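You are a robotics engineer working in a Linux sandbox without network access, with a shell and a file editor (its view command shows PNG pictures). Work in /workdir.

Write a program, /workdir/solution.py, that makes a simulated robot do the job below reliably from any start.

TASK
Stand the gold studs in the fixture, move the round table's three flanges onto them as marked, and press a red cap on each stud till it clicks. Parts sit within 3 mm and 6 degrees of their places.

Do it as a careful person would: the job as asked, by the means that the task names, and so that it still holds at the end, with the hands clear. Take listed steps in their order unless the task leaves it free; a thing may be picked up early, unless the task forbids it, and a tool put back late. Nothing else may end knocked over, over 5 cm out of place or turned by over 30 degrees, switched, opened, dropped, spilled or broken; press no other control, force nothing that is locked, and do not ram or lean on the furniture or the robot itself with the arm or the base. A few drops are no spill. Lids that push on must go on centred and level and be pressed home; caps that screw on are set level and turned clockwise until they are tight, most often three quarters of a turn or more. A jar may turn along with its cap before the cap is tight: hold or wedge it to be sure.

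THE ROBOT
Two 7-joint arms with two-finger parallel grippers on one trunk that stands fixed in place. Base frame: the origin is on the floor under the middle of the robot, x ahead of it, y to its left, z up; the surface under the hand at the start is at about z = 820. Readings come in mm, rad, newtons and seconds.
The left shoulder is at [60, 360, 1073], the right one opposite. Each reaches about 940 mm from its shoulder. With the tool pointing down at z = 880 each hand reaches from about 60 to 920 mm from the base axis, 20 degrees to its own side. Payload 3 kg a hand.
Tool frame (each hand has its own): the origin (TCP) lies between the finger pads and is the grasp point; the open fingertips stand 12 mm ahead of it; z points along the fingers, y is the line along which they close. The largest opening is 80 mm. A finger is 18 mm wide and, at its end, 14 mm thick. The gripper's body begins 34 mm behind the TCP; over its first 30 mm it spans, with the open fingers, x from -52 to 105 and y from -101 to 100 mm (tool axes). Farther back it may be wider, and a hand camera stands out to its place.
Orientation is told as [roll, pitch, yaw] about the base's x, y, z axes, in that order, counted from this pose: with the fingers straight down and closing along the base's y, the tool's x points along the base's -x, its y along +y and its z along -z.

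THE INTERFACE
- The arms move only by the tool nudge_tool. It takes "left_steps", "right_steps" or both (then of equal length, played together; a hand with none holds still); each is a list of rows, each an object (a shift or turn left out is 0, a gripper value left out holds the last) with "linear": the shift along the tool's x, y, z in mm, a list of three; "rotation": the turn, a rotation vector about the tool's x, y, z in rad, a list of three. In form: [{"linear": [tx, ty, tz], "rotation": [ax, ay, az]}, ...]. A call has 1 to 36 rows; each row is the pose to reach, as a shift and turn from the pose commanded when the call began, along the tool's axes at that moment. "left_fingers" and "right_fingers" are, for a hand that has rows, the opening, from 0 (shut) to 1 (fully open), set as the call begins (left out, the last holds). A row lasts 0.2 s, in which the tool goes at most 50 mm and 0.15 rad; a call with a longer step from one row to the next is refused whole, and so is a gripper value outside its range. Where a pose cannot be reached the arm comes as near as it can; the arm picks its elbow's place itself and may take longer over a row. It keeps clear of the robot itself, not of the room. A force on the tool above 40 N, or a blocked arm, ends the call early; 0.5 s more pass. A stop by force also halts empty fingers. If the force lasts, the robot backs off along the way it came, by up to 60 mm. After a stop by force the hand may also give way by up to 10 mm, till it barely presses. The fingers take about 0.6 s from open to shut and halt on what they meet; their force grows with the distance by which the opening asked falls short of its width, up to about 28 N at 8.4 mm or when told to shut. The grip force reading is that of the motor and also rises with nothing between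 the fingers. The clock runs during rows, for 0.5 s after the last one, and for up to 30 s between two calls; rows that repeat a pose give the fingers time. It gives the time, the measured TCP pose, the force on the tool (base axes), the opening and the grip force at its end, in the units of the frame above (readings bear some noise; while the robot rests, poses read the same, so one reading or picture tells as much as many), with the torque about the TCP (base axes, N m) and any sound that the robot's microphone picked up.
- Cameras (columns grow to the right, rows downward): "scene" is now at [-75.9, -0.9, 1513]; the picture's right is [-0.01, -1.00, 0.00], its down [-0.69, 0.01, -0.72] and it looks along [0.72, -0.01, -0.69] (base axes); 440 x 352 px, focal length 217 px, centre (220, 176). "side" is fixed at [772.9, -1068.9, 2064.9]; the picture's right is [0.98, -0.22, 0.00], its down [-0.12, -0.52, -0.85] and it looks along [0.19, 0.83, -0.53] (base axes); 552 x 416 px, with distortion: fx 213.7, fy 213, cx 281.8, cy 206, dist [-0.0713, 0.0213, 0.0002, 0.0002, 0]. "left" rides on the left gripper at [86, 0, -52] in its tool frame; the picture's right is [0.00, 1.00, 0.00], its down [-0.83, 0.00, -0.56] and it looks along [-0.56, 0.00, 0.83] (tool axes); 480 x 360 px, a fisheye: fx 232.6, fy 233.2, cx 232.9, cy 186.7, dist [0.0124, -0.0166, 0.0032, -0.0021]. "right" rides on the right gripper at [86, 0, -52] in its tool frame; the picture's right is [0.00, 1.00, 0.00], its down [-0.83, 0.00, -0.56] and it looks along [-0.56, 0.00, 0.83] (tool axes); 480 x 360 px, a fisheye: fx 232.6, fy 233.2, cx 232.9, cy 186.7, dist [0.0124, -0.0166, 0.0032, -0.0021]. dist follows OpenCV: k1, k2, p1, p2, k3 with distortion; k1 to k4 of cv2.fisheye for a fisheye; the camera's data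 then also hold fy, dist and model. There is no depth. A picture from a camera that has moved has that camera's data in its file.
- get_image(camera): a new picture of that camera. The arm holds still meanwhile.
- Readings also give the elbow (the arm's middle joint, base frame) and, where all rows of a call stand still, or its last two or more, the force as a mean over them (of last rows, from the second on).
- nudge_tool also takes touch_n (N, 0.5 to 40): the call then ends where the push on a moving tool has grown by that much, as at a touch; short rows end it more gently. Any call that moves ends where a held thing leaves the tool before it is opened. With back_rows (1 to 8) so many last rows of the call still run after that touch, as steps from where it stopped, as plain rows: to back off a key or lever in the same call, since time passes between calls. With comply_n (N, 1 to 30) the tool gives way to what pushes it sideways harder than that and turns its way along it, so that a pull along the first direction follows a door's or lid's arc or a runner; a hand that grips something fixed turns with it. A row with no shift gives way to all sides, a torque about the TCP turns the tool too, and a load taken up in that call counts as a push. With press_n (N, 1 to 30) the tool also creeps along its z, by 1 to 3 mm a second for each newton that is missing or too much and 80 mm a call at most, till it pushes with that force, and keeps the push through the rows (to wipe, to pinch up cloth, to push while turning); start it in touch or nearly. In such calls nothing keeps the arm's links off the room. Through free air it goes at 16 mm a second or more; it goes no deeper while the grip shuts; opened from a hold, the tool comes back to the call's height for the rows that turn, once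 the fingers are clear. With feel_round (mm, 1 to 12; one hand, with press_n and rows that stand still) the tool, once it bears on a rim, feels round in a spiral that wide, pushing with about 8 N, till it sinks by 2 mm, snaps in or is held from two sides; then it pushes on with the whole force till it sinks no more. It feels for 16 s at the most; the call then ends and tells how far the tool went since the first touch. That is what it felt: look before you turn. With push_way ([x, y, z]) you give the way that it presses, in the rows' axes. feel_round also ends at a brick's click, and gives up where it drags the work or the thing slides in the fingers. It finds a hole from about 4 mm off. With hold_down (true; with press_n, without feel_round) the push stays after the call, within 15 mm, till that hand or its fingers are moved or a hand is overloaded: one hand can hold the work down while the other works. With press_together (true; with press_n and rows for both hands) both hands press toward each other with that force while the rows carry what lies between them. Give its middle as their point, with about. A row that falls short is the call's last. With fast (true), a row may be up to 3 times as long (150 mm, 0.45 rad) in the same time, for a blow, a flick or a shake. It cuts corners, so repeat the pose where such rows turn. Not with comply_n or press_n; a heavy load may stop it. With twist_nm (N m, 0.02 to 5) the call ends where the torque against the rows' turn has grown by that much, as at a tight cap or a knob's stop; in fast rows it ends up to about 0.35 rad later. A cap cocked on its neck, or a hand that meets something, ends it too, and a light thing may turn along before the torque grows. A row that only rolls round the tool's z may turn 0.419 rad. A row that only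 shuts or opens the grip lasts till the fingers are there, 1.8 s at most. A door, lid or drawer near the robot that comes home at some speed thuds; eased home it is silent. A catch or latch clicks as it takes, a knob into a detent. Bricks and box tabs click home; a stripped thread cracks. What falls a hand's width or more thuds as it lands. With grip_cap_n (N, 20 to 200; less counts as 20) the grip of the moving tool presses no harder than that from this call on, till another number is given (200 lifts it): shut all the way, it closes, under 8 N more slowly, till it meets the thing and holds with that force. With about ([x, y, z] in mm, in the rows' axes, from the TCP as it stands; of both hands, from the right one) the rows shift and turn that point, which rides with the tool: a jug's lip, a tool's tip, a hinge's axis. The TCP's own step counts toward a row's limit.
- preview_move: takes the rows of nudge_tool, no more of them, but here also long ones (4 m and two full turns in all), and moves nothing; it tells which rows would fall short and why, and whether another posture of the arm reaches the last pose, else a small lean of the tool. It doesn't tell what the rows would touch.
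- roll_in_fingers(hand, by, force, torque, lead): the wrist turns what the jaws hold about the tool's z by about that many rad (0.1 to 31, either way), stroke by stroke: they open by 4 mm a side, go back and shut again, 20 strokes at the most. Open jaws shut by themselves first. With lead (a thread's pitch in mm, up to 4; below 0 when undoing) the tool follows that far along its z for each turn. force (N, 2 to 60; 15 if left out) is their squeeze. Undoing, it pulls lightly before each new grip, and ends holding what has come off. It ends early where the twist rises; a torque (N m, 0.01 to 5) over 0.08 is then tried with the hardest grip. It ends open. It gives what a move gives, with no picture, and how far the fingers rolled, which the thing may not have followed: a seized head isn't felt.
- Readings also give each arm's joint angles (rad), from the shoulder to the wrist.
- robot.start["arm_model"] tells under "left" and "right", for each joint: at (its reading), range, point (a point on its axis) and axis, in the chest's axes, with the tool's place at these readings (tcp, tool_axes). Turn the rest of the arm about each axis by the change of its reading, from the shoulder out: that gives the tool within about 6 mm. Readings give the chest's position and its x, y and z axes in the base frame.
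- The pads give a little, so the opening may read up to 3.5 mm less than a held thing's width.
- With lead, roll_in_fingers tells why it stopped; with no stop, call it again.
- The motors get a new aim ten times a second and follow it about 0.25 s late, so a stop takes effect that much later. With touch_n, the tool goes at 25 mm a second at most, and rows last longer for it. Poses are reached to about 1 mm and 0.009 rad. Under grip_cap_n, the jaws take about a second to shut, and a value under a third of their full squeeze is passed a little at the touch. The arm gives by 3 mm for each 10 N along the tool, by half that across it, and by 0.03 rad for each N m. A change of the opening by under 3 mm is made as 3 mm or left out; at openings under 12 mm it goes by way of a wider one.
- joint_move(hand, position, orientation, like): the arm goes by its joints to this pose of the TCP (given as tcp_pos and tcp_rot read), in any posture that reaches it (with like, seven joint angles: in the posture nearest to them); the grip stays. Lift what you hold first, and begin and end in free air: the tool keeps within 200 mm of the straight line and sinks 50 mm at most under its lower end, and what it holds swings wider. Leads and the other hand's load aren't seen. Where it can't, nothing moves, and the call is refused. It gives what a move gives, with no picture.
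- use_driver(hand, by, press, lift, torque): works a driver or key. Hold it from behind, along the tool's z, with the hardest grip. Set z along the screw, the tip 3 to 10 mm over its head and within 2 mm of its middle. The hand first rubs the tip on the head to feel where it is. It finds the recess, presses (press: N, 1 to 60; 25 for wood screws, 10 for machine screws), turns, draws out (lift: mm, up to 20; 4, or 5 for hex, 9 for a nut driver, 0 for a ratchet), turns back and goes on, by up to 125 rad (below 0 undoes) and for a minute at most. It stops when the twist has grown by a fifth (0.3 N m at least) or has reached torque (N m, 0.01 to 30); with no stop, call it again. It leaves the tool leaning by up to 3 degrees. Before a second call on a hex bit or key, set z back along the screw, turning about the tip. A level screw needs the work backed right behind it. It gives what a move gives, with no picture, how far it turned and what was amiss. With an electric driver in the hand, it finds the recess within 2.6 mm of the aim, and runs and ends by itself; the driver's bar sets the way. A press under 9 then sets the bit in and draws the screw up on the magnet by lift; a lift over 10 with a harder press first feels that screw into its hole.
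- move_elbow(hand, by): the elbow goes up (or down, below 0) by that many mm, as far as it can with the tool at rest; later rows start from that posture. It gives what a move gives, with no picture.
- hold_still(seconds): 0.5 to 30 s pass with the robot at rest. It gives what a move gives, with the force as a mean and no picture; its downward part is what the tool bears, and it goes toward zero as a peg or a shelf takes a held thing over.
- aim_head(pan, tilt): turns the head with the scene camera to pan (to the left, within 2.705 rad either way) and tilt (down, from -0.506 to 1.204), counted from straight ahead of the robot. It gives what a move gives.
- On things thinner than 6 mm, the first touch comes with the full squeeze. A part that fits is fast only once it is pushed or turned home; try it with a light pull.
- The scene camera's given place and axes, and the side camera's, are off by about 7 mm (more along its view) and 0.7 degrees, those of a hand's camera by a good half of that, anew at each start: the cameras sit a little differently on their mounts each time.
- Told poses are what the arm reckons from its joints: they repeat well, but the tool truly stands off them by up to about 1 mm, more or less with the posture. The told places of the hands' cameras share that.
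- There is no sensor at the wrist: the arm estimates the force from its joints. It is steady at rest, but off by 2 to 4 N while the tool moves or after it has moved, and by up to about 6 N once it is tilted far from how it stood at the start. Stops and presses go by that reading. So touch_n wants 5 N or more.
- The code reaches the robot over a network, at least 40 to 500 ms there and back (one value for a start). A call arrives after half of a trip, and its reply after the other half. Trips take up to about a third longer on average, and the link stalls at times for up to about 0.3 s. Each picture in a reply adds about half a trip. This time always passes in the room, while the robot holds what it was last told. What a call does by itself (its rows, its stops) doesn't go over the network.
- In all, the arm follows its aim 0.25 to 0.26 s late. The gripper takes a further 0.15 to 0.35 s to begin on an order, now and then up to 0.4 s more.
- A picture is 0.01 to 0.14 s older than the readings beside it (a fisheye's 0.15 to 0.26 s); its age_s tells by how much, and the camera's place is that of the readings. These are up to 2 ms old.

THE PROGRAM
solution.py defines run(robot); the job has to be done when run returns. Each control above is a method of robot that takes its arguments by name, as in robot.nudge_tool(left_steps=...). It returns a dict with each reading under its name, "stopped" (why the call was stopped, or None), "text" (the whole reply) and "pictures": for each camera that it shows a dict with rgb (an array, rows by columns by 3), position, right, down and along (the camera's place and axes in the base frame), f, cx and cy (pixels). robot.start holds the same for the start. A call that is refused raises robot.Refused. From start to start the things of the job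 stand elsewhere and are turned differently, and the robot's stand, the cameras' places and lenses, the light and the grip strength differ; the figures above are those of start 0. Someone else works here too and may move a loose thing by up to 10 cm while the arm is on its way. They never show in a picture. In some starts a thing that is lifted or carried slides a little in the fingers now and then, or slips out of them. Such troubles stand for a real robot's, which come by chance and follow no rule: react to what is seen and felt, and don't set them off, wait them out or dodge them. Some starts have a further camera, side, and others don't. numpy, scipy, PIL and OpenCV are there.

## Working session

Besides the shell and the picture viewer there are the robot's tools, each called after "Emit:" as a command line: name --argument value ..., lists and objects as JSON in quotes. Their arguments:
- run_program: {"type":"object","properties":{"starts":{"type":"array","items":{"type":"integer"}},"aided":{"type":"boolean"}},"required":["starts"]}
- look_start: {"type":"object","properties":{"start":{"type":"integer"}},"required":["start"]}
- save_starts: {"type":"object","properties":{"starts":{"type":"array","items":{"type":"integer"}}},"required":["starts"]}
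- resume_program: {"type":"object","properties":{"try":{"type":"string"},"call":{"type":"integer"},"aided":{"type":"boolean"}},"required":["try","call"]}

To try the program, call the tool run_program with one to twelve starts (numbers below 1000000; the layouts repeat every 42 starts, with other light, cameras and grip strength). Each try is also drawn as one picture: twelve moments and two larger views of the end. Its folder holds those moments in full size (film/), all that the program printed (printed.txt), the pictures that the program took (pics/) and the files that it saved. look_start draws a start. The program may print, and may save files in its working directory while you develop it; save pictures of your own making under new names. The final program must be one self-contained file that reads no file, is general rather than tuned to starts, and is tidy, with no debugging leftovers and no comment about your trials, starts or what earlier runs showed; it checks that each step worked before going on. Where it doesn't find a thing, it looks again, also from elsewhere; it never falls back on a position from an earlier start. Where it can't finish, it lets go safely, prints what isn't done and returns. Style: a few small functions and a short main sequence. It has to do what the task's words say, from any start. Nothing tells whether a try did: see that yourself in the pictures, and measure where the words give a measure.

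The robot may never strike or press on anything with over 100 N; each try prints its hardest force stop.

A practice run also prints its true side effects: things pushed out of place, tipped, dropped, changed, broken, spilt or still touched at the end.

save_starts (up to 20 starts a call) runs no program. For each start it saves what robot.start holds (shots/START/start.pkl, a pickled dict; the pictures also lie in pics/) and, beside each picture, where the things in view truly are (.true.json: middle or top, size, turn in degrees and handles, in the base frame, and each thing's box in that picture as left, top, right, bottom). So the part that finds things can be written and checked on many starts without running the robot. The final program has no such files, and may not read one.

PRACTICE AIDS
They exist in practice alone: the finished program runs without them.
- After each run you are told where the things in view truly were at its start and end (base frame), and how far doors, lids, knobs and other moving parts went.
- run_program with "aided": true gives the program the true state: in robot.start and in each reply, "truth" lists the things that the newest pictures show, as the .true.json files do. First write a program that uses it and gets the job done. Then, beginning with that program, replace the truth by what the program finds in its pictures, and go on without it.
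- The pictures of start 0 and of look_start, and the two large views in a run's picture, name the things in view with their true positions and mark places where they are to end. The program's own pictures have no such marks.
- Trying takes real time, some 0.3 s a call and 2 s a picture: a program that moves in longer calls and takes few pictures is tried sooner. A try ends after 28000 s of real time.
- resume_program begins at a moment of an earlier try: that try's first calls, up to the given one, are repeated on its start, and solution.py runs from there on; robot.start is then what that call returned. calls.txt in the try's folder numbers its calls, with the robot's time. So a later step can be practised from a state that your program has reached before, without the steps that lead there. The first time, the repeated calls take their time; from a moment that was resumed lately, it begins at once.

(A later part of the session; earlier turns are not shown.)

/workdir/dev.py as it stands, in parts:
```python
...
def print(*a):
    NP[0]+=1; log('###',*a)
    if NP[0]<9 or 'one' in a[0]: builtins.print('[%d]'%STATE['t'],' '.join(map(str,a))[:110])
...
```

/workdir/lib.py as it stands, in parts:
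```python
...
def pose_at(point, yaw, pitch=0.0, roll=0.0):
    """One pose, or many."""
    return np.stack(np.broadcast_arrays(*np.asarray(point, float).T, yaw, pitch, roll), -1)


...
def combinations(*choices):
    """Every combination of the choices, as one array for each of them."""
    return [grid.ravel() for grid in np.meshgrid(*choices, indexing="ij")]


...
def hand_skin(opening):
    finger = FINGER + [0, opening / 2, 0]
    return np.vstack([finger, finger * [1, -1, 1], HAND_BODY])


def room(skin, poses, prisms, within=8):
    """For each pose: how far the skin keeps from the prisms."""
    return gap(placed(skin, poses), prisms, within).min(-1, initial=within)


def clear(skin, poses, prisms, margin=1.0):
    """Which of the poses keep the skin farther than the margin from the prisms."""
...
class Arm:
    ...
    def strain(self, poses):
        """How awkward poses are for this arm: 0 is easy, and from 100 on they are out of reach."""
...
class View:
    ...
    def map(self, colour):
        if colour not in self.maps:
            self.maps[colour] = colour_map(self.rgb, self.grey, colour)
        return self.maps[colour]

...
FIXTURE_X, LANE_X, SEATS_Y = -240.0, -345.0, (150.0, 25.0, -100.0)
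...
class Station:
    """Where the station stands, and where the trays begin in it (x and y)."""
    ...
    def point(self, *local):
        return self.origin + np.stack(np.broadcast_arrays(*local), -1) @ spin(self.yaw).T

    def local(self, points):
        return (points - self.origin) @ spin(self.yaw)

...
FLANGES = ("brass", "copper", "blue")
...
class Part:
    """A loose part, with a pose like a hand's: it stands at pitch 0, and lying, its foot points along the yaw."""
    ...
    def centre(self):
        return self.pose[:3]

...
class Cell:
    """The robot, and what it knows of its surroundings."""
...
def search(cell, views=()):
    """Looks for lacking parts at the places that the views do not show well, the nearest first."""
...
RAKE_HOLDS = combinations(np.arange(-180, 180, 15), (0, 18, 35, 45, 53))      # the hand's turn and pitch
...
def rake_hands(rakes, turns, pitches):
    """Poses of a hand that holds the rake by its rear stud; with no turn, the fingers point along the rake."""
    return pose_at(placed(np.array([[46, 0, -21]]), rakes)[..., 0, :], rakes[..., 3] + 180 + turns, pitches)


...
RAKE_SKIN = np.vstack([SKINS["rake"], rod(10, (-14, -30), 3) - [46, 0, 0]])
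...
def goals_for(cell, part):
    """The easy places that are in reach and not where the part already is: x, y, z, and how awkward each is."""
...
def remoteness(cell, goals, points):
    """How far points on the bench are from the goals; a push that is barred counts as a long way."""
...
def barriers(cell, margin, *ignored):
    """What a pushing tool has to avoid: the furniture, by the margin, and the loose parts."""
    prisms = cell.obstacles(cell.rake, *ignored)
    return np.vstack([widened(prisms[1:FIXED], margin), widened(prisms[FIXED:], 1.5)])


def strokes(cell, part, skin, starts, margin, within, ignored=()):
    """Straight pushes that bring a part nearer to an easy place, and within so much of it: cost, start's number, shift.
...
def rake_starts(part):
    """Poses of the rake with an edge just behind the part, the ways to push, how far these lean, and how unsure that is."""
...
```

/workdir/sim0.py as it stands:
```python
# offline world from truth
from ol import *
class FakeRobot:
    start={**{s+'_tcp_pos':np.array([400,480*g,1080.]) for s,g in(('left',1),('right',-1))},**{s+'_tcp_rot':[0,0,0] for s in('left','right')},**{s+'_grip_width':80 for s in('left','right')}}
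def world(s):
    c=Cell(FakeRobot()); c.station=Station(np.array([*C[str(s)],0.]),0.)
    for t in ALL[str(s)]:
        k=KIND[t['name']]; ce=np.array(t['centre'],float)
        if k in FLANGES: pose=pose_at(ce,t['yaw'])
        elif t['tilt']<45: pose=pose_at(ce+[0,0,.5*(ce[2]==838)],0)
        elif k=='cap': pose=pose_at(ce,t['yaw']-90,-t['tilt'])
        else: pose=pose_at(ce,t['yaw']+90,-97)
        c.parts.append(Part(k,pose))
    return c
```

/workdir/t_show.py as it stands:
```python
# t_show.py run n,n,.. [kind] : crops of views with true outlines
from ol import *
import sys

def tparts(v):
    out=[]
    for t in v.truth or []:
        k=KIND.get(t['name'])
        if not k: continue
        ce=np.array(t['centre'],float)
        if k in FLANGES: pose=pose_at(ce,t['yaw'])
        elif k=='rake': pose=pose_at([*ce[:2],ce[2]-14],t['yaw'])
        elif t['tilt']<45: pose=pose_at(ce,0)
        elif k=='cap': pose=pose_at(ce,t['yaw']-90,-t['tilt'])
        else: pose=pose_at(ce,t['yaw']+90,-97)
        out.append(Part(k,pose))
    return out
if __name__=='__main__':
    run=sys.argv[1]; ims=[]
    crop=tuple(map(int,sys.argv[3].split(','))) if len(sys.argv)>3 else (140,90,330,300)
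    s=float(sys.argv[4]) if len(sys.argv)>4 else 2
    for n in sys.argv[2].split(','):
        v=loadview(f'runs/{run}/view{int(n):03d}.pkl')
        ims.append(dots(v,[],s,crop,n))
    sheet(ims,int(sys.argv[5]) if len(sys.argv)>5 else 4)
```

```bash
cd /workdir && export OPENBLAS_NUM_THREADS=1 && cat > t_460.py <<'EOF'
from ol import *
from sim0 import FakeRobot
import time
c=Cell(FakeRobot()); c.station=Station(np.array([815.,375,0]),0); c.seats=dict(zip(FLANGES,SEATS_Y))
cap=Part('cap',pose_at(c.station.point(9.8,-103.1,827),314,-90)); c.parts=[cap]
starts=rake_starts(cap)
print(remoteness(c,goals_for(c,cap),cap.centre[None]))
for margin in (5,2):
    t=time.time(); s=strokes(c,cap,RAKE_SKIN,starts,margin,999); print(margin,len(s),time.time()-t)
turns,pitches=RAKE_HOLDS
turns,pitches=combinations(np.arange(-180,180,15),(0,18,35,45,53,60,67))
alone=Part("rake", pose_at([0, 0, 823], 0))
ok=clear(hand_skin(25), rake_hands(alone.pose, turns, pitches), alone.prisms(), 1.5)
print({p:turns[ok&(pitches==p)].tolist() for p in np.unique(pitches)})
prisms=barriers(c,2); seen=set(); out=[]
for cost,k,shift in s:
    if k in seen: continue
    seen.add(k); rake=starts[0][k]
    h=rake_hands(rake,turns[ok],pitches[ok]); r=room(hand_skin(10),h,prisms,10)
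    j=r.argmax(); out.append((r[j],cost,k,c.station.local(rake[:3]).round(),rake[3],starts[1][k],turns[ok][j],pitches[ok][j],c.station.local(h[j,:3]).round(),min(a.strain(h[j]) for a in c.arms).round()))
out.sort(key=lambda o:-o[0])
for o in out[:15]: print(o)
EOF
python t_460.py
```

```text
[287.48]
5 180 0.2820436954498291
2 284 0.2662529945373535
{np.int64(0): [-180, -165, -150, -135, -120, -105, -90, -75, -60, -45, -30, -15, 0, 15, 30, 45, 60, 75, 90, 105, 120, 135, 150, 165], np.int64(18): [-180, -165, -150, -135, -120, -105, -90, -75, -60, -45, -30, -15, 0, 15, 30, 45, 60, 75, 90, 105, 120, 135, 150, 165], np.int64(35): [-180, -165, -150, -135, -120, -105, -90, -75, -60, -45, -30, -15, 0, 15, 30, 45, 60, 75, 90, 105, 120, 135, 150, 165], np.int64(45): [-180, -165, -150, -135, -120, -105, -90, -75, -60, -45, -30, -15, 0, 15, 30, 45, 60, 75, 90, 105, 120, 135, 150, 165], np.int64(53): [-165, -150, -135, -105, -90, -75, -60, -45, -30, -15, 0, 15, 30, 45, 60, 75, 90, 105, 135, 150, 165], np.int64(60): [-135, -105, -90, -75, -60, -45, -30, -15, 0, 15, 30, 45, 60, 75, 90, 105, 135], np.int64(67): [-105, -90, -75, -60, -45, -30, -15, 0, 15, 30, 45, 60, 75, 90, 105]}
(np.float32(5.4029655), np.float64(227.97428411373664), 4381, array([  63., -140.,  834.]), np.float64(119.0), np.int64(180), np.int64(-30), np.int64(53), array([  85., -180.,  856.]), np.float64(300.0))
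(np.float32(5.4029655), np.float64(274.7750062673437), 4145, array([  63., -140.,  834.]), np.float64(119.0), np.int64(170), np.int64(-30), np.int64(53), array([  85., -180.,  856.]), np.float64(300.0))
(np.float32(5.4029655), np.float64(274.7750062673437), 4623, array([  63., -140.,  834.]), np.float64(119.0), np.int64(190), np.int64(-30), np.int64(53), array([  85., -180.,  856.]), np.float64(300.0))
(np.float32(5.4029655), np.float64(318.37965555816896), 3909, array([  63., -140.,  834.]), np.float64(119.0), np.int64(160), np.int64(-30), np.int64(53), array([  85., -180.,  856.]), np.float64(300.0))
(np.float32(5.4029655), np.float64(318.37965555816896), 4867, array([  63., -140.,  834.]), np.float64(119.0), np.int64(200), np.int64(-30), np.int64(53), array([  85., -180.,  856.]), np.float64(300.0))
(np.float32(1.799309), np.float64(279.2664655662088), 71, array([ -43., -140.,  834.]), np.float64(61.0), np.int64(0), np.int64(30), np.int64(53), array([ -66., -180.,  856.]), np.float64(39.0))
(np.float32(1.799309), np.float64(340.6072594538525), 8475, array([ -43., -140.,  834.]), np.float64(421.0), np.int64(350), np.int64(30), np.int64(53), array([ -66., -180.,  856.]), np.float64(39.0))
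(np.float32(1.799309), np.float64(340.6072594538525), 313, array([ -43., -140.,  834.]), np.float64(61.0), np.int64(10), np.int64(30), np.int64(53), array([ -66., -180.,  856.]), np.float64(39.0))
(np.float32(0.25675964), np.float64(266.4331322328755), 31, array([ -43., -132.,  834.]), np.float64(61.0), np.int64(0), np.int64(15), np.int64(45), array([ -65., -172.,  856.]), np.float64(0.0))
(np.float32(0.25675964), np.float64(328.7072594538525), 8435, array([ -43., -132.,  834.]), np.float64(421.0), np.int64(350), np.int64(15), np.int64(45), array([ -65., -172.,  856.]), np.float64(0.0))
(np.float32(-0.06921387), np.float64(229.46699120215226), 4341, array([  63., -132.,  834.]), np.float64(119.0), np.int64(180), np.int64(-30), np.int64(60), array([  85., -172.,  856.]), np.float64(310.0))
(np.float32(-0.06921387), np.float64(262.8750062673437), 4583, array([  63., -132.,  834.]), np.float64(119.0), np.int64(190), np.int64(-30), np.int64(60), array([  85., -172.,  856.]), np.float64(310.0))
(np.float32(-0.06921387), np.float64(307.57965555816895), 4105, array([  63., -132.,  834.]), np.float64(119.0), np.int64(170), np.int64(-30), np.int64(60), array([  85., -172.,  856.]), np.float64(310.0))
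(np.float32(-0.06921387), np.float64(312.07965555816895), 4827, array([  63., -132.,  834.]), np.float64(119.0), np.int64(200), np.int64(-30), np.int64(60), array([  85., -172.,  856.]), np.float64(310.0))
(np.float32(-3.0962172), np.float64(260.98369089342594), 8471, array([ -49., -130.,  834.]), np.float64(411.0), np.int64(350), np.int64(30), np.int64(45), array([ -78., -166.,  856.]), np.float64(0.0))
```

```bash
cd /workdir && cat dev.py; cat hl.sh; grep -h -i -A6 "find_again" runs/041_start422/log.txt | head -40; cat t_st.py
```

```text
# ---- dev hooks
import pickle, time, functools, traceback, builtins, copy
np.set_printoptions(precision=1, suppress=True, linewidth=200)
REC=[]; T0=time.time(); STATE={'t':0,'truth':[],'calls':0,'depth':0,'cell':None,'last':None}
LOG=open('log.txt','w')
def log(*a): builtins.print('[%4.0f|%4.0f|c%d|v%d]'%(STATE['t'],time.time()-T0,STATE['calls'],len(REC))+' '*STATE['depth'],*a,flush=True,file=LOG)
NP=[0]
def print(*a):
    NP[0]+=1; log('###',*a)
    if NP[0]<9 or 'one' in a[0]: builtins.print('[%d]'%STATE['t'],' '.join(map(str,a))[:110])
def nm(p):
    if isinstance(p,Part):
        c=STATE['cell']
        return '%s%s'%(p.kind,np.r_[c.station.local(p.centre),p.pose[3:5+bool(p.leaning)]] if p.pose is not None else '')
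    if isinstance(p,Arm): return p.side
    if isinstance(p,(list,tuple)): return '['+' '.join(nm(q) for q in p[:12])+']'
    if isinstance(p,(Cell,View)) or callable(p): return ''
    if isinstance(p,np.ndarray) and p.size>7: return 'A%s'%(p.shape,)
    return str(p)
KINDS={'gold stud':'stud','red thread cap':'cap','brass flange':'brass','copper flange':'copper','blue flange':'blue','bare studded flange':'rake'}
def true_of(part):
    ts=[t for t in STATE['truth'] or [] if KINDS.get(t.get('name'))==part.kind]
    if not ts: return ''
    key=lambda t: np.array(t.get('centre',t.get('middle',[0,0,0])),float)
    t=min(ts,key=lambda t:norm(key(t)-part.centre))
    return 'err %s tyaw %s tilt %s'%(part.centre-key(t),t.get('yaw'),t.get('tilt'))
class Spy:
    def __init__(s,r): s.r=r; s.start=r.start; s.Refused=r.Refused
    def __getattr__(s,n):
        def call(**k):
            STATE['calls']+=1
            r=getattr(s.r,n)(**k); STATE['t']=r.get('time_s',STATE['t'])
            if n=='get_image': STATE['truth']=r.get('truth'); STATE['last']=r['pictures'][k['camera']]
            if n=='preview_move' and 'every row is in reach' not in r['text']: log('preview:',r['text'][:110])
            if n=='nudge_tool':
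                side='left' if 'left_steps' in k else 'right'
                if r['stopped'] or r.get('heard') or 'press_n' in k or 'touch_n' in k or side+'_fingers' in k:
                    c=STATE['cell']; p=np.array(r[side+'_tcp_pos'])
                    log('nudge',side[0],{a:(round(b,2) if isinstance(b,float) else b) for a,b in k.items() if 'steps' not in a},'@',c.station.local(p) if c.station else p,'F',np.array(r[side+'_contact_force']),'w',r[side+'_grip_width'],'stop:',str(r['stopped'])[:70],r.get('heard') or '', r['text'].split('\n')[0][:150] if 'feel_round' in k else '')
            return r
        return call
_look=Arm.look
def _look2(self):
    v=_look(self)
    pickle.dump(dict(pic=dict(STATE['last']),side=self.side,pose=self.pose.copy(),axes=self.axes.copy(),width=self.width,mount=self.mount.copy(),truth=STATE['truth']),open('view%03d.pkl'%len(REC),'wb'))
    REC.append(0); return v
Arm.look=_look2
def traced(name,after=None,before=True):
    f=globals()[name]
    def g(*a,**k):
        if before: log(name,*[nm(x) for x in a],k or '')
        STATE['depth']+=1
        try: r=f(*a,**k)
        finally: STATE['depth']-=1
        if after: after(r,*a)
        return r
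    globals()[name]=g
for _n in 'seat_stud lay_flange cap_stud press_home inspect tidy shove roll rake_out return_rake fetch_rake recover set_aside look_round find_rake grasp'.split(): traced(_n)
traced('confirm',lambda r,c,p,v: log('confirm',nm(p),'sup %.2f %.2f'%p.support([v]),true_of(p)),False)
traced('examine',lambda r,c,a: log('examine',nm(a.held),'grip',a.grip,true_of(a.held)),False)
traced('review',lambda r,c,v: log('review',len(v),'lacking',lacking(c),*[nm(p) for p in c.parts if any(norm(p.centre-w.eye)<270 for w in v)]),False)
traced('calibrate',lambda r,a,v,s: log('calibrate',a.side,r[0].origin,'%.2f %.2f'%(r[0].yaw,r[1]),a.mount*[1,1,1,57,57,57]),False)
_sweep=sweep
def sweep(arm,poses,rise):
    c=STATE['cell']; log('sweep',arm.side,*[np.r_[c.station.local(p[:3]),p[3:]] for p in poses],'rise',rise,'grip',arm.grip if arm.held else ''); _sweep(arm,poses,rise)
traced('find_again')
_nudge=Arm.nudge
def _nudge2(self,poses,**o):
    r=_nudge(self,poses,**o)
    if not o and (norm(self.pose[:3]-poses[-1,:3])>4 or norm(self.pose[3:]-poses[-1,3:])>2): log('SHORT',self.side,'at',self.pose,'goal',poses[-1],'rows',len(poses),'from',poses[0],'joints',np.round(r[self.side+'_joint angles'],2).tolist(),r['text'].split('\n')[0][:200])
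    return r
Arm.nudge=_nudge2
_advance=advance
LIMIT=3600; GATHER_ONLY=False
def advance(cell):
    if STATE['t']>LIMIT: print('Not done: time limit'); return False
    r=cell.robot; cell.robot=None
    for a in cell.arms: a.robot=None
    pickle.dump(dict(calls=STATE['calls'],cell={k:v for k,v in cell.__dict__.items() if k in('focus','inspected','setbacks','rake_home','seats','tried')},station=(cell.station.origin,cell.station.yaw),trays=cell.station.trays,parts=[(p.kind,p.pose) for p in cell.parts],pressed=[p.pressed for p in cell.parts],arms=[(a.mount,a.bias,a.pose,a.opening) for a in cell.arms]),open('state%04d.pkl'%STATE['calls'],'wb'))
    cell.robot=r
    for a in cell.arms: a.robot=r
    return _advance(cell)
_init=Cell.__init__
def _init2(self,robot): STATE['cell']=self; _init(self,robot)
Cell.__init__=_init2
def restore(cell,d):
    cell.__dict__.update(d['cell']); cell.station=Station(*d['station']); cell.station.trays=d.get('trays',(-300,215)); cell.parts=[Part(*p) for p in d['parts']]
    for p,q in zip(cell.parts,d.get('pressed',[])): p.pressed=q
    cell.rake=next((p for p in cell.parts if p.kind=='rake'),None)
    for a,(m,b,p,o) in zip(cell.arms,d['arms']): a.mount,a.bias,a.opening=m,b,o; a.note(cell.robot.start,p)
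    STATE['calls']=d['calls']
_seat=seat_stud
def seat_stud(*a):
    if GATHER_ONLY: print('gather done'); raise SystemError
    _seat(*a)
_run=run
def run(robot):
    try: _run(Spy(robot))
    except SystemError: pass
    except Exception:
        log(traceback.format_exc()); builtins.print(traceback.format_exc()[-700:])
#!/bin/bash
# hl.sh run t0 t1: headline log
awk -v a=$2 -v b=$3 '{t=substr($0,2,4)+0; if(t>=a&&t<=b) print}' runs/$1/log.txt | grep -E "^\[[^]]*\] *(###|seat_stud|lay_fl|cap_stud|press_home|grasp|sweep|return_rake|fetch_rake|inspect|find_rake|SHORT)" | sed -E "s/^\[ *([0-9]+)\| *[0-9]+\|c([0-9]+)\|v([0-9]+)\] */\1 c\2 v\3 /; s/ +/ /g; s/\[ /[/g; s/\.[0-9]*//g" | cut -c1-${4:-110}
[ 810|1455|c526|v79]  find_again  stud[-146.   -45.8  838.5    0.     0. ] [665.8 280.4 828.5  49.    0.    0. ] [646.6 333.  828.5  49.    0.    0. ] 
[ 810|1455|c526|v79]   look_round  [650.1 382.1 838.5] 
[ 817|1466|c534|v81]    review 2 lacking [] blue[-92.5  -5.1 894.  168.8   0. ] rake[-342.7 -235.6  823.    64.9    0. ] stud[-164.4    4.5  838.5    0.     0. ]
[ 817|1467|c534|v81] tidy  stud[-164.4    4.5  838.5    0.     0. ] 2.4 
[ 817|1467|c534|v81] tidy  stud[-164.4    4.5  838.5    0.     0. ] 1.4 
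[ 817|1467|c534|v81] shove  stud[-164.4    4.5  838.5    0.     0. ] 20 
[ 817|1469|c534|v81] rake_out  stud[-164.4    4.5  838.5    0.     0. ] 22 
--
[ 864|1553|c561|v83]  find_again  stud[-164.4    4.5  838.5    0.     0. ] [663.7 335.3 828.5  59.    0.    0. ] [639.7 376.9 828.5  59.    0.    0. ] 
[ 864|1553|c561|v83]   look_round  [626.8 421.3 838.5] 
[ 873|1566|c569|v85]    review 2 lacking [] copper[ 32.4 153.6 892.    8.2   0. ] blue[-90.8  -8.3 893.6 169.2   0. ] stud[-191.3   45.7  838.5    0.     0. ]
[ 873|1566|c569|v85] tidy  stud[-191.3   45.7  838.5    0.     0. ] 2.4 
[ 877|1570|c572|v85]  nudge l {'left_fingers': np.float64(0.31)} @ [-208.2   48.6  941.5] F [ 1.6  1.2 -0.4] w 23.8 stop: None  
[ 879|1573|c575|v86]  confirm stud[-190.2   45.5  838.5    0.     0. ] sup 0.98 0.89 err [ 0.9 -0.4  0.5] tyaw -138.0 tilt 0
[ 879|1573|c575|v86]  grasp  left stud[-190.2   45.5  838.5    0.     0. ] [617.  422.  854.9 -10.   -6.    0. ] 10.0 
from t_show import *
from sim0 import FakeRobot
def state(run,call):
    fs=sorted(glob.glob(f'runs/{run}/state*.pkl')); f=[f for f in fs if int(f[-8:-4])<=call][-1]
    d=pickle.load(open(f,'rb')); c=Cell(FakeRobot()); c.__dict__.update(d['cell']); c.station=Station(*d['station']); c.station.trays=d.get('trays',(-300,215)); c.parts=[Part(*p) for p in d['parts']]
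    c.rake=next((p for p in c.parts if p.kind=='rake'),None)
    for a,(m,b,p,o) in zip(c.arms,d['arms']): a.mount,a.bias,a.opening,a.pose,a.axes=m,b,o,p,tool_axes(p)
    return c
def views(c,run,*ns): return [loadview(f'runs/{run}/view{n:03d}.pkl').furnish(c.station.prisms()) for n in ns]
def nm(c,p): return '%s%s'%(p.kind,np.r_[c.station.local(p.centre),p.pose[3:]].round(1))
```

```bash
cd /workdir && cat > t_roll.py <<'EOF'
import glob,re,numpy as np
def nums(s): return np.array([float(x) for x in s.split()])
wrap=lambda a:(a+180)%360-180
rows=[]
for f in sorted(glob.glob('runs/0[234]*/log.txt')):
    L=open(f).read().split('\n'); how='?'
    for i,l in enumerate(L):
        m=re.match(r'\[[^]]*\] *(shove|roll|rake_out) ',l)
        if m: how=m.group(1)
        m=re.search(r'find_again +cap\[([^]]*)\] \[([^]]*)\] \[([^]]*)\]',l)
        if not m: continue
        p,a,b=map(nums,m.groups())
        if abs(abs(p[4])-90)>40: continue
        sh=(b-a)[:2]; way=np.degrees(np.arctan2(sh[1],sh[0]))
        found=None
        for l2 in L[i+1:i+40]:
            if 'review' in l2 and "'cap'" not in l2:
                cs=[nums(x) for x in re.findall(r'cap\[([^]]*)\]',l2)]
                if cs: found=min(cs,key=lambda c:np.hypot(*(c[:2]-p[:2]-sh)))
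                break
        slant=abs(wrap(2*(way-p[3])))/2
        if found is None: print(f[5:-8],how,p[:4].round(),'LOST'); continue
        d=found[:2]-p[:2]
        print(f[5:-8].replace('_start',':'),how[:4],p[:4].round().astype(int),'way %d len %d slant %d'%(way,np.hypot(*sh),slant),'-> moved %d dir %d turn %d r %d'%(np.hypot(*d),np.degrees(np.arctan2(d[1],d[0])),wrap(2*(found[3]-p[3]))/2,np.hypot(*found[:2])))
EOF
python t_roll.py
```

```text
029:12 rake [-137 -106  827  284] way -100 len 40 slant 24 -> moved 34 dir -106 turn -24 r 202
029:12 rake [-169   20  827  293] way -90 len 144 slant 22 -> moved 138 dir -89 turn -16 r 205
029:40 rake [-122 -121  827   92] way -100 len 31 slant 12 -> moved 26 dir -92 turn -7 r 192
029:40 shov [-123 -147  827   85] way 139 len 15 slant 55 -> moved 11 dir 164 turn 9 r 197
030:56 roll [-164 -175  827  152] way 62 len 11 slant 89 -> moved 7 dir 61 turn -3 r 232
030:56 roll [-160 -169  827  329] way 58 len 24 slant 89 -> moved 0 dir 172 turn 2 r 232
030:56 roll [-161 -169  827  151] way 61 len 23 slant 89 -> moved 5 dir 51 turn -4 r 227
032:100 shov [ -93 -224  827   79] way 90 len 40 slant 10 -> moved 27 dir 121 turn 4 r 227
032:101 rake [-117 -141  827   64] way 180 len 32 slant 64 -> moved 23 dir -170 turn 14 r 201
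032_start122 shove [ -88. -212.  827.   16.] LOST
032:122 shov [ -87 -204  827   13] way 119 len 24 slant 72 -> moved 22 dir 104 turn -13 r 204
032:124 rake [-122 -121  827   95] way -90 len 40 slant 4 -> moved 32 dir -89 turn -3 r 196
032:125 rake [-144  -99  827  148] way -110 len 40 slant 77 -> moved 37 dir -113 turn 4 r 207
032:96 shov [ -90 -254  827   -4] way -69 len 55 slant 65 -> moved 46 dir -92 turn 1 r 314
032:96 rake [-138 -107  827  101] way -150 len 32 slant 70 -> moved 23 dir -149 turn 11 r 198
032:96 rake [-169   19  827  113] way -90 len 144 slant 23 -> moved 139 dir -90 turn -17 r 209
033:159 shov [-196 -175  830   32] way 0 len 48 slant 31 -> moved 38 dir 1 turn 10 r 235
033:159 roll [-158 -174  827   42] way 132 len 24 slant 89 -> moved 14 dir 130 turn -1 r 233
034:180 shov [ -90 -254  827   -8] way -69 len 55 slant 61 -> moved 39 dir -95 turn -8 r 308
034:180 rake [-139 -107  827  104] way -99 len 39 slant 24 -> moved 33 dir -103 turn -23 r 202
034:180 rake [-169   20  827  111] way 129 len 32 slant 18 -> moved 26 dir 145 turn 17 r 194
034:182 roll [-163 -176  827  151] way 60 len 12 slant 89 -> moved 4 dir 74 turn -3 r 236
034:182 roll [-162 -173  827  152] way 61 len 23 slant 89 -> moved 13 dir 61 turn 0 r 224
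034:184 shov [ -94 -223  827   79] way 90 len 39 slant 10 -> moved 29 dir 123 turn 0 r 226
034:184 rake [-104 -211  827   92] way 90 len 40 slant 2 -> moved 34 dir 94 turn 11 r 206
034:185 rake [-117 -141  827  242] way 180 len 32 slant 61 -> moved 22 dir -166 turn 16 r 201
034:199 shov [ -86 -212  830  287] way 90 len 32 slant 17 -> moved 19 dir 108 turn 8 r 213
034_start206 shove [ -86. -211.  830.   16.] LOST
034_start206 shove [ -88. -213.  827.   16.] LOST
034_start206 shove [ -88. -209.  827.   22.] LOST
034:206 rake [ -84 -124  827   -4] way -90 len 56 slant 86 -> moved 37 dir -61 turn 34 r 169
034:206 rake [ -66 -157  827  209] way -90 len 20 slant 61 -> moved 11 dir -57 turn 0 r 176
034:206 rake [ -60 -167  827  208] way -80 len 11 slant 71 -> moved 6 dir -69 turn 5 r 182
034:206 rake [ -58 -173  827   33] way 169 len 28 slant 43 -> moved 25 dir 135 turn 3 r 172
034:206 rake [ -74 -155  827   38] way -100 len 31 slant 42 -> moved 17 dir -49 turn 2 r 179
034:206 rake [ -63 -169  827   39] way -69 len 15 slant 70 -> moved 12 dir -48 turn -1 r 185
034:206 rake [ -54 -178  827   38] way 170 len 31 slant 47 -> moved 9 dir 0 turn -1 r 183
034:206 rake [ -44 -178  827  217] way -150 len 16 slant 7 -> moved 11 dir -153 turn 0 r 191
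034:206 rake [ -55 -183  827   36] way 169 len 32 slant 46 -> moved 22 dir 144 turn 5 r 185
034:206 rake [ -73 -170  827  222] way 180 len 16 slant 41 -> moved 30 dir 140 turn 6 r 179
034:206 rake [ -95 -151  827   44] way -59 len 31 slant 76 -> moved 38 dir -64 turn -20 r 201
034:208 rake [-123 -120  827   87] way -90 len 40 slant 3 -> moved 35 dir -88 turn 2 r 197
034:209 rake [-144  -99  827  148] way -110 len 40 slant 77 -> moved 37 dir -112 turn 10 r 207
035:170 shov [ -83 -230  831   88] way 90 len 40 slant 1 -> moved 31 dir 107 turn 32 r 219
035:170 shov [ -93 -200  827  117] way 90 len 24 slant 27 -> moved 18 dir 79 turn 6 r 202
035:171 rake [-160  -49  827   85] way -90 len 72 slant 4 -> moved 65 dir -90 turn 12 r 196
035:174 rake [-125  -92  827  173] way -100 len 55 slant 87 -> moved 58 dir -98 turn 0 r 200
035:187 shov [-128 -134  827  267] way 150 len 20 slant 63 -> moved 16 dir 156 turn 8 r 191
035:188 rake [-133 -119  827   35] way -110 len 23 slant 35 -> moved 21 dir -104 turn 9 r 196
035:194 rake [-148  -66  827    7] way 130 len 71 slant 57 -> moved 65 dir 132 turn 34 r 193
036:170 shov [ -84 -229  830   87] way 90 len 40 slant 3 -> moved 33 dir 98 turn 29 r 215
036:187 shov [-128 -134  827   85] way 150 len 20 slant 65 -> moved 17 dir 160 turn 14 r 193
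036:245 rake [-118 -114  827   34] way -139 len 39 slant 5 -> moved 36 dir -133 turn -5 r 200
036:246 rake [-140  -52  827  111] way -90 len 96 slant 20 -> moved 92 dir -93 turn -23 r 204
037:255 rake [-160  -49  827   84] way -99 len 55 slant 3 -> moved 49 dir -98 turn -9 r 194
037:255 rake [-130  -92  827  108] way -100 len 55 slant 28 -> moved 58 dir -129 turn -28 r 216
037:271 rake [-129 -134  827   86] way -150 len 20 slant 56 -> moved 11 dir -145 turn 11 r 196
037:274 shov [ -93 -248  827    7] way -90 len 64 slant 83 -> moved 73 dir -88 turn -5 r 333
037:285 shov [-186 -172  827  118] way 0 len 32 slant 62 -> moved 24 dir -2 turn -27 r 236
037:285 roll [-161 -174  827   90] way 0 len 18 slant 89 -> moved 6 dir 4 turn 1 r 232
037:292 rake [-122 -121  827  271] way -90 len 40 slant 0 -> moved 34 dir -90 turn 1 r 197
037:293 rake [-144  -99  827  148] way -110 len 40 slant 78 -> moved 43 dir -120 turn -3 r 214
038:306 shov [ -89 -254  827   -8] way -70 len 55 slant 62 -> moved 43 dir -87 turn 0 r 310
038:306 rake [-138 -107  827  103] way -100 len 40 slant 23 -> moved 33 dir -103 turn -22 r 201
038:306 rake [-169   19  827  114] way 129 len 31 slant 15 -> moved 19 dir 132 turn 6 r 185
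038:308 roll [-163 -176  827  332] way 61 len 12 slant 89 -> moved 1 dir 105 turn -1 r 239
038:308 roll [-164 -176  827  150] way 60 len 12 slant 89 -> moved 11 dir 62 turn 0 r 229
038:308 roll [-159 -167  827  150] way 60 len 24 slant 89 -> moved 22 dir 59 turn 0 r 209
038:313 shov [-128 -134  827   87] way 149 len 19 slant 63 -> moved 13 dir 136 turn -9 r 186
038:313 shov [-138 -125  827   77] way -60 len 16 slant 42 -> moved 5 dir -1 turn 5 r 182
038:313 shov [-133 -125  827   82] way -60 len 28 slant 37 -> moved 3 dir -47 turn 0 r 182
038:313 shov [-131 -128  827   83] way -60 len 28 slant 36 -> moved 12 dir -36 turn -19 r 181
038:313 rake [-120 -135  827   64] way -159 len 27 slant 43 -> moved 22 dir -167 turn -5 r 199
038:327 shov [-180 -156  827  104] way 29 len 24 slant 74 -> moved 9 dir 17 turn 0 r 229
038_start332 shove [ -88. -212.  827.   16.] LOST
038_start332 shove [ -88. -210.  827.   19.] LOST
038:332 shov [ -91 -200  827   22] way 110 len 15 slant 87 -> moved 9 dir 93 turn -6 r 211
041:426 rake [-124  -92  827   -6] way -90 len 63 slant 84 -> moved 63 dir -90 turn -1 r 199
041:436 shov [ -93 -224  828   79] way 90 len 40 slant 10 -> moved 23 dir 81 turn -34 r 219
041:436 shov [ -92 -201  827   43] way 90 len 16 slant 47 -> moved 3 dir 60 turn -2 r 218
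041:436 shov [ -92 -198  827   35] way 120 len 27 slant 85 -> moved 0 dir -153 turn -5 r 217
041:436 shov [ -91 -197  827   35] way 119 len 24 slant 85 -> moved 0 dir -68 turn 0 r 217
041_start436 shove [ -93. -198.  827.   36.] LOST
041:436 shov [ -91 -198  827  217] way 119 len 24 slant 83 -> moved 1 dir 160 turn -9 r 218
041:436 shov [ -92 -198  827  218] way 109 len 16 slant 71 -> moved 4 dir 123 turn -17 r 215
041:440 rake [-133 -120  827   33] way -110 len 24 slant 36 -> moved 20 dir -108 turn 13 r 196
041:446 rake [-149  -66  827    8] way 129 len 72 slant 57 -> moved 65 dir 132 turn 32 r 193
```

```bash
cd /workdir && for r in 032_start122 034_start206 038_start332 041_start436 035_start170 036_start170 034_start199 034_start184 032_start100; do echo "== $r"; grep -A7 -E "^\[[^]]*\] *sweep" runs/$r/log.txt | grep -E "sweep|nudge|find_again|review" | grep -B4 -A2 -E "find_again +cap\[ *-(8|9)[0-9]" | grep -v "^--" | sed -E "s/^\[ *([0-9]+)\| *[0-9]+\|c([0-9]+)\|v([0-9]+)\] */c\2 v\3 /; s/ +/ /g; s/\[ /[/g; s/(stud|blue|brass|copper|rake)\[[^]]*\]//g; s/\{'touch_n': 9\}//; s/stop: None//" | grep -v -E "find_again (stud| )" | cut -c1-150 | sed -E 's/(find_again cap\[[^]]*\]).*/\1/' | head -24; done
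```

```text
== 032_start122
c367 v52 sweep left [-83.2 -242.6 842.5 -135. 16. ] [-83.2 -214.6 842.5 -135. 16. ] rise 0 grip 
c368 v52 nudge l  @ [-82.9 -243.1 842.1] F [0.1 0.6 -0.2] w 0.0  
c369 v52 nudge l  @ [-83. -215.7 846.2] F [-1. -0.3 -0.5] w 0.0 stop: stopped in row 6 (left hand): the force on the tool changed by as much 
c371 v52 find_again cap[-87.5 -211.8 827. 16.3 -90. ]
c372 v52 preview: left hand would fall short: row 1, 2 (row 1: the arm is stretched; short by 3.0 mm and 0.07 rad; another postu
c381 v54 review 2 lacking []    cap[-85.7 -203.7 827. 15.6 -90. ]
c388 v55 sweep left [-104.1 -188.6 839.5 -135. 16. ] [-116.1 -167.9 839.5 -135. 16. ] rise 0 grip 
c389 v55 nudge l  @ [-104.7 -188.6 839.5] F [-0.1 2.8 -1.1] w 79.9  
c390 v55 nudge l  @ [-115.8 -168.2 840. ] F [-0.3 1.9 -2.7] w 79.9  
c392 v55 find_again cap[-86.6 -204.1 827. 12.6 -90. ]
c400 v57 review 2 lacking []    cap[-92.1 -182.4 829.4 -0.7 -80.4]
c404 v57 nudge l {'left_fingers': np.float64(0.54)} @ [-100.5 -190.5 924.8] F [1.8 0.1 -1.7] w 42.9  
== 034_start206
c329 v50 sweep left [-83.1 -245.2 843.7 -135. 16. 0. ] [-83.2 -217.2 843.7 -135. 16. 0. ] rise 0 grip 
c330 v50 nudge l  @ [-83.7 -245.5 844. ] F [-2. -1.6 -0.3] w 0.0  
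c331 v50 nudge l  @ [-82.9 -217.3 846.6] F [-3.9 -2.8 1.5] w 0.0  
c333 v50 find_again cap[-86.1 -211. 829.5 15.6 -82.1]
c334 v50 preview: left hand would fall short: row 1, 2, 3 (row 1: the arm is stretched; short by 7.0 mm and 0.122 rad; another p
c343 v52 review 2 lacking []    cap[-87.1 -213.5 827. 196.3 -90. ]
c361 v56 sweep left [-82.8 -245.8 842.5 -135. 16. 0. ] [-82.8 -213.8 842.5 -135. 16. 0. ] rise 0 grip 
c362 v56 nudge l  @ [-82.4 -245.6 842.7] F [-2.9 0.5 0.1] w 0.0  
c363 v56 nudge l  @ [-83.6 -215.8 845.3] F [-5.2 -3.5 3.3] w 0.0  
c365 v56 find_again cap[-87.6 -213.3 827. 15.6 -90. ]
c366 v56 preview: left hand would fall short: row 1, 2 (row 1: the arm is stretched; short by 5.0 mm and 0.105 rad; another post
c375 v58 review 2 lacking []    cap[-87.1 -209.5 827. 26.8 -90. ]
c395 v62 sweep left [-83.1 -242.3 842.5 -135. 16. 0. ] [-83.2 -218.3 842.5 -135. 16. 0. ] rise 0 grip 
c396 v62 nudge l  @ [-83.9 -242.5 842.6] F [-2.7 -1.8 -1.5] w 0.0  
c397 v62 nudge l  @ [-82.9 -218.1 842.8] F [-2.1 -0.2 -1. ] w 0.0  
c399 v62 find_again cap[-88.2 -209.3 827. 22.3 -90. ]
c400 v62 preview: left hand would fall short: row 1, 2 (row 1: the arm is stretched; short by 3.0 mm and 0.07 rad; another postu
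c409 v64 review 2 lacking []    cap[-83.3 -123.6 827. -6. -90. ]
== 038_start332
c311 v48 sweep left [-82.8 -242.5 842.5 -135. 16. 0. ] [-82.8 -214.5 842.5 -135. 16. 0. ] rise 0 grip 
c312 v48 nudge l  @ [-82.8 -242.1 841.9] F [-0.1 -0.1 -1.4] w 0.0  
c313 v48 nudge l  @ [-83.4 -215.9 845.9] F [0. -3.6 1.6] w 0.0  
c315 v48 find_again cap[-87.5 -211.8 827. 16. -90. ]
c316 v48 preview: left hand would fall short: row 1, 2 (row 1: the arm is stretched; short by 6.0 mm and 0.122 rad; another post
c325 v50 review 2 lacking []    cap[-87.7 -209.6 827. 20. -90. ]
c344 v54 sweep left [-83.6 -242.1 842.5 -135. 16. 0. ] [-83.6 -218.1 842.5 -135. 16. 0. ] rise 0 grip 
c345 v54 nudge l  @ [-83.6 -241.9 842.4] F [-0.5 0.2 -1.2] w 0.0  
c346 v54 nudge l  @ [-83.4 -219.6 843.8] F [-1.1 -0.4 1.2] w 0.0  
c348 v54 find_again cap[-88.4 -209.7 827. 19.3 -90. ]
c349 v54 preview: left hand would fall short: row 1, 2 (row 1: the arm is stretched; short by 3.0 mm and 0.07 rad; another postu
c358 v56 review 2 lacking []    cap[-91.3 -199.4 829.2 20.7 -81.5]
c375 v60 sweep left [-77.4 -224.9 842.5 -135. 16. 0. ] [-82.9 -209.9 842.5 -135. 16. 0. ] rise 0 grip 
c376 v60 nudge l  @ [-77.6 -225.8 842.5] F [1.4 0.5 -1.7] w 0.0  
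c377 v60 nudge l  @ [-82.7 -208.9 842.2] F [0.9 0. -3.2] w 0.0  
c379 v60 find_again cap[-91.4 -199.8 827. 22.3 -90. ]
c465 v71 sweep left [-289.3 61.5 862.5 -164. 35. 0. ] [-202. -11.9 862.5 -164. 35. 0. ] [-189.8 -22.2 849.5 -164. 35. 0. ] [-189.8 -86.2 849.5 -164. 3
c466 v71 nudge l  @ [-290.1 62.2 862.2] F [1. 1.3 -3.6] w 9.2  
== 041_start436
c403 v62 sweep right [-65.6 -292.9 843.6 210. 16. 0. ] [-65.7 -252.9 843.6 210. 16. 0. ] rise 0 grip 
c404 v62 nudge r  @ [-64.2 -292.7 844.4] F [-2.4 0.7 1.2] w 79.6  
c405 v62 nudge r  @ [-64.4 -266.5 845.2] F [-2. 2.1 1.7] w 79.6 stop: stopped in row 8 (right hand): the force on the tool changed by as muc 
c406 v62 nudge r  @ [-64.6 -257.2 845.7] F [-1.5 0.5 2.7] w 79.6 stop: stopped in row 3 (right hand): the force on the tool changed by as muc 
c408 v62 find_again cap[-92.9 -223.7 828.2 79.4 -90.4]
c420 v64 review 2 lacking []      cap[-89.5 -200.9 827. 45.3 -90. ]
c446 v69 sweep right [-64.7 -270.5 842.5 210. 16. 0. ] [-64.7 -254.5 842.5 210. 16. 0. ] rise 0 grip 
c447 v69 nudge r  @ [-63. -269.3 843.1] F [-1.5 1.9 1. ] w 79.6  
c448 v69 nudge r  @ [-64. -254.8 842.6] F [-1.8 1.5 1.2] w 79.6  
c450 v69 find_again cap[-92.3 -200.8 827. 43. -90. ]
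c461 v71 review 2 lacking []      cap[-90.8 -198.2 827. 40.7 -90. ]
c474 v74 review 3 lacking []      cap[-91.5 -197.5 827. 34.7 -90. ]
c480 v75 sweep left [-110.9 -180.6 839.5 -135. 16. 0. ] [-125. -156.4 839.5 -135. 16. 0. ] rise 0 grip 
c481 v75 nudge l  @ [-111.5 -181.4 839. ] F [-1.9 -1.2 0.3] w 79.8  
c482 v75 nudge l  @ [-112.1 -180. 839.3] F [-1.6 -1.8 0.4] w 79.8 stop: stopped in row 2 (left hand): the force on the tool changed by as much 
c483 v75 nudge l  @ [-112. -179.6 839.1] F [1.9 -4.2 -0.5] w 79.8 stop: stopped in row 2 (left hand): the force on the tool changed by as much 
c485 v75 find_again cap[-91.5 -197.5 827. 34.7 -90. ]
c493 v77 review 2 lacking []      cap[-91.7 -197.6 827. 29.7 -90. ]
c510 v81 sweep left [-110.8 -180.5 839.5 -135. 16. 0. ] [-122.8 -159.7 839.5 -135. 16. 0. ] rise 0 grip 
c511 v81 nudge l  @ [-111.7 -179.9 839.3] F [-1.3 -1.1 0.5] w 79.8  
c512 v81 nudge l  @ [-112.6 -178.9 838.7] F [-0.2 -2.4 -1.1] w 79.8 stop: stopped in row 3 (left hand): the force on the tool changed by as much 
c513 v81 nudge l  @ [-112.3 -178.6 839. ] F [0.8 -1.4 -0.2] w 79.8 stop: stopped in row 2 (left hand): the force on the tool changed by as much 
c515 v81 find_again cap[-91.3 -197.4 827. 34.6 -90. ]
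c523 v83 review 2 lacking []      cap[-91.1 -197.9 827. 34.9 -90. ]
== 035_start170
c410 v63 sweep left [-62. -298.7 841.8 -150. 16. 0. ] [-61.9 -258.7 841.8 -150. 16. 0. ] rise 0 grip 
c411 v63 nudge l  @ [-62.2 -299.5 841.8] F [-1.3 0.1 -2.7] w 79.7  
c412 v63 nudge l  @ [-61.7 -258.1 841.4] F [-1.3 -0.8 -1.6] w 79.7  
c414 v63 find_again cap[-83.2 -229.6 831.1 88.3 -79. ]
c422 v65 review 2 lacking []    cap[-92.7 -199.4 827. 120.7 -90. ]
c432 v67 sweep left [-46.1 -229.4 842.5 -90. 16. 0. ] [-46.1 -205.4 842.5 -90. 16. 0. ] rise 0 grip 
c433 v67 nudge l  @ [-45.7 -229.5 841.9] F [-1.9 -0.9 -2. ] w 79.7  
c434 v67 nudge l  @ [-46.5 -209.8 842.6] F [-0.5 -0.1 -2.3] w 79.7 stop: stopped in row 5 (left hand): the force on the tool changed by as much 
c436 v67 find_again cap[-93.1 -199.8 827. 117.1 -90. ]
c444 v69 review 2 lacking []   cap[-89.8 -181.6 827. 303.7 -90. ]
c447 v69 nudge l {'left_fingers': np.float64(0.54)} @ [-95. -188.3 922.7] F [-1.2 -1.4 -2.7] w 42.6  
== 036_start170
c371 v56 sweep left [-62.5 -298.5 841.1 -150. 16. 0. ] [-62.4 -258.5 841.1 -150. 16. 0. ] rise 0 grip 
c372 v56 nudge l  @ [-62.5 -299.1 840.5] F [-1.2 -1.1 -2.4] w 79.9  
c373 v56 nudge l  @ [-61.7 -258.7 841.8] F [-1.3 -1.8 -3.1] w 79.9  
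c375 v56 find_again cap[-83.9 -229.3 830.2 86.7 -80.3]
c383 v58 review 2 lacking []    cap[-89.1 -195.9 827. 116.3 -90. ]
c486 v73 sweep left [-288.8 66.8 862.5 -176. 18. 0. ] [-199.6 34.1 862.5 -176. 18. 0. ] [-199.6 34.1 855.5 -176. 18. 0. ] [-199.7 -61.9 855.5 -176. 18
== 034_start199
c397 v62 sweep left [-82.6 -248.4 842.6 -135. 16. 0. ] [-82.6 -216.4 842.6 -135. 16. 0. ] rise 0 grip 
c398 v62 nudge l  @ [-82.8 -248.6 842.5] F [2.9 0.1 3.3] w 0.0  
c399 v62 nudge l  @ [-82.2 -217.4 843.7] F [1.7 -1.9 3.7] w 0.0  
c401 v62 find_again cap[-85.9 -211.5 829.9 287.3 -73.5]
c409 v64 review 2 lacking []   cap[-92.4 -192.6 827. 115.7 -90. ]
c413 v64 nudge l {'left_fingers': np.float64(0.54)} @ [-93.9 -194.7 924.7] F [0.4 -2.5 1.5] w 42.3  
== 034_start184
c381 v56 sweep right [-65.4 -292.9 842.5 210. 16. 0. ] [-65.4 -252.9 842.5 210. 16. 0. ] rise 0 grip 
c382 v56 nudge r  @ [-64.3 -292.9 842.9] F [0.2 -0.3 1.1] w 80.0  
c383 v56 nudge r  @ [-65.8 -253.7 842.4] F [-0.8 -1.4 -0.7] w 79.8  
c385 v56 find_again cap[-93.5 -223. 827. 79.3 -90. ]
c396 v58 review 2 lacking []    cap[-110. -198.4 832.8 258.6 -90. ]
c408 v61 review 3 lacking []     cap[-430.6 -257.1 832. 150.2 0. ]  cap[-110. -198.4 832.8 258.6 -90. ]
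== 032_start100
c297 v43 sweep right [-65.2 -292. 842.5 210. 16. ] [-65.2 -252. 842.5 210. 16. ] rise 0 grip 
c298 v43 nudge r  @ [-65. -292.3 841.8] F [-0.7 -0.6 -0.9] w 79.8  
c299 v43 nudge r  @ [-65. -252.2 842.9] F [-0.5 -0.2 0.4] w 79.8  
c301 v43 find_again cap[-93.2 -223.5 827. 79.2 -90. ]
c312 v45 review 2 lacking []     cap[-107.5 -200.2 832.8 83.7 -90. ]
c356 v51 sweep right [-284.1 85. 862.5 186. 45. ] [-196.7 11.8 862.5 186. 45. ] [-184.5 1.5 849.5 186. 45. ] [-196.9 -69.4 849.5 186. 45. ] rise 0.0 g
```

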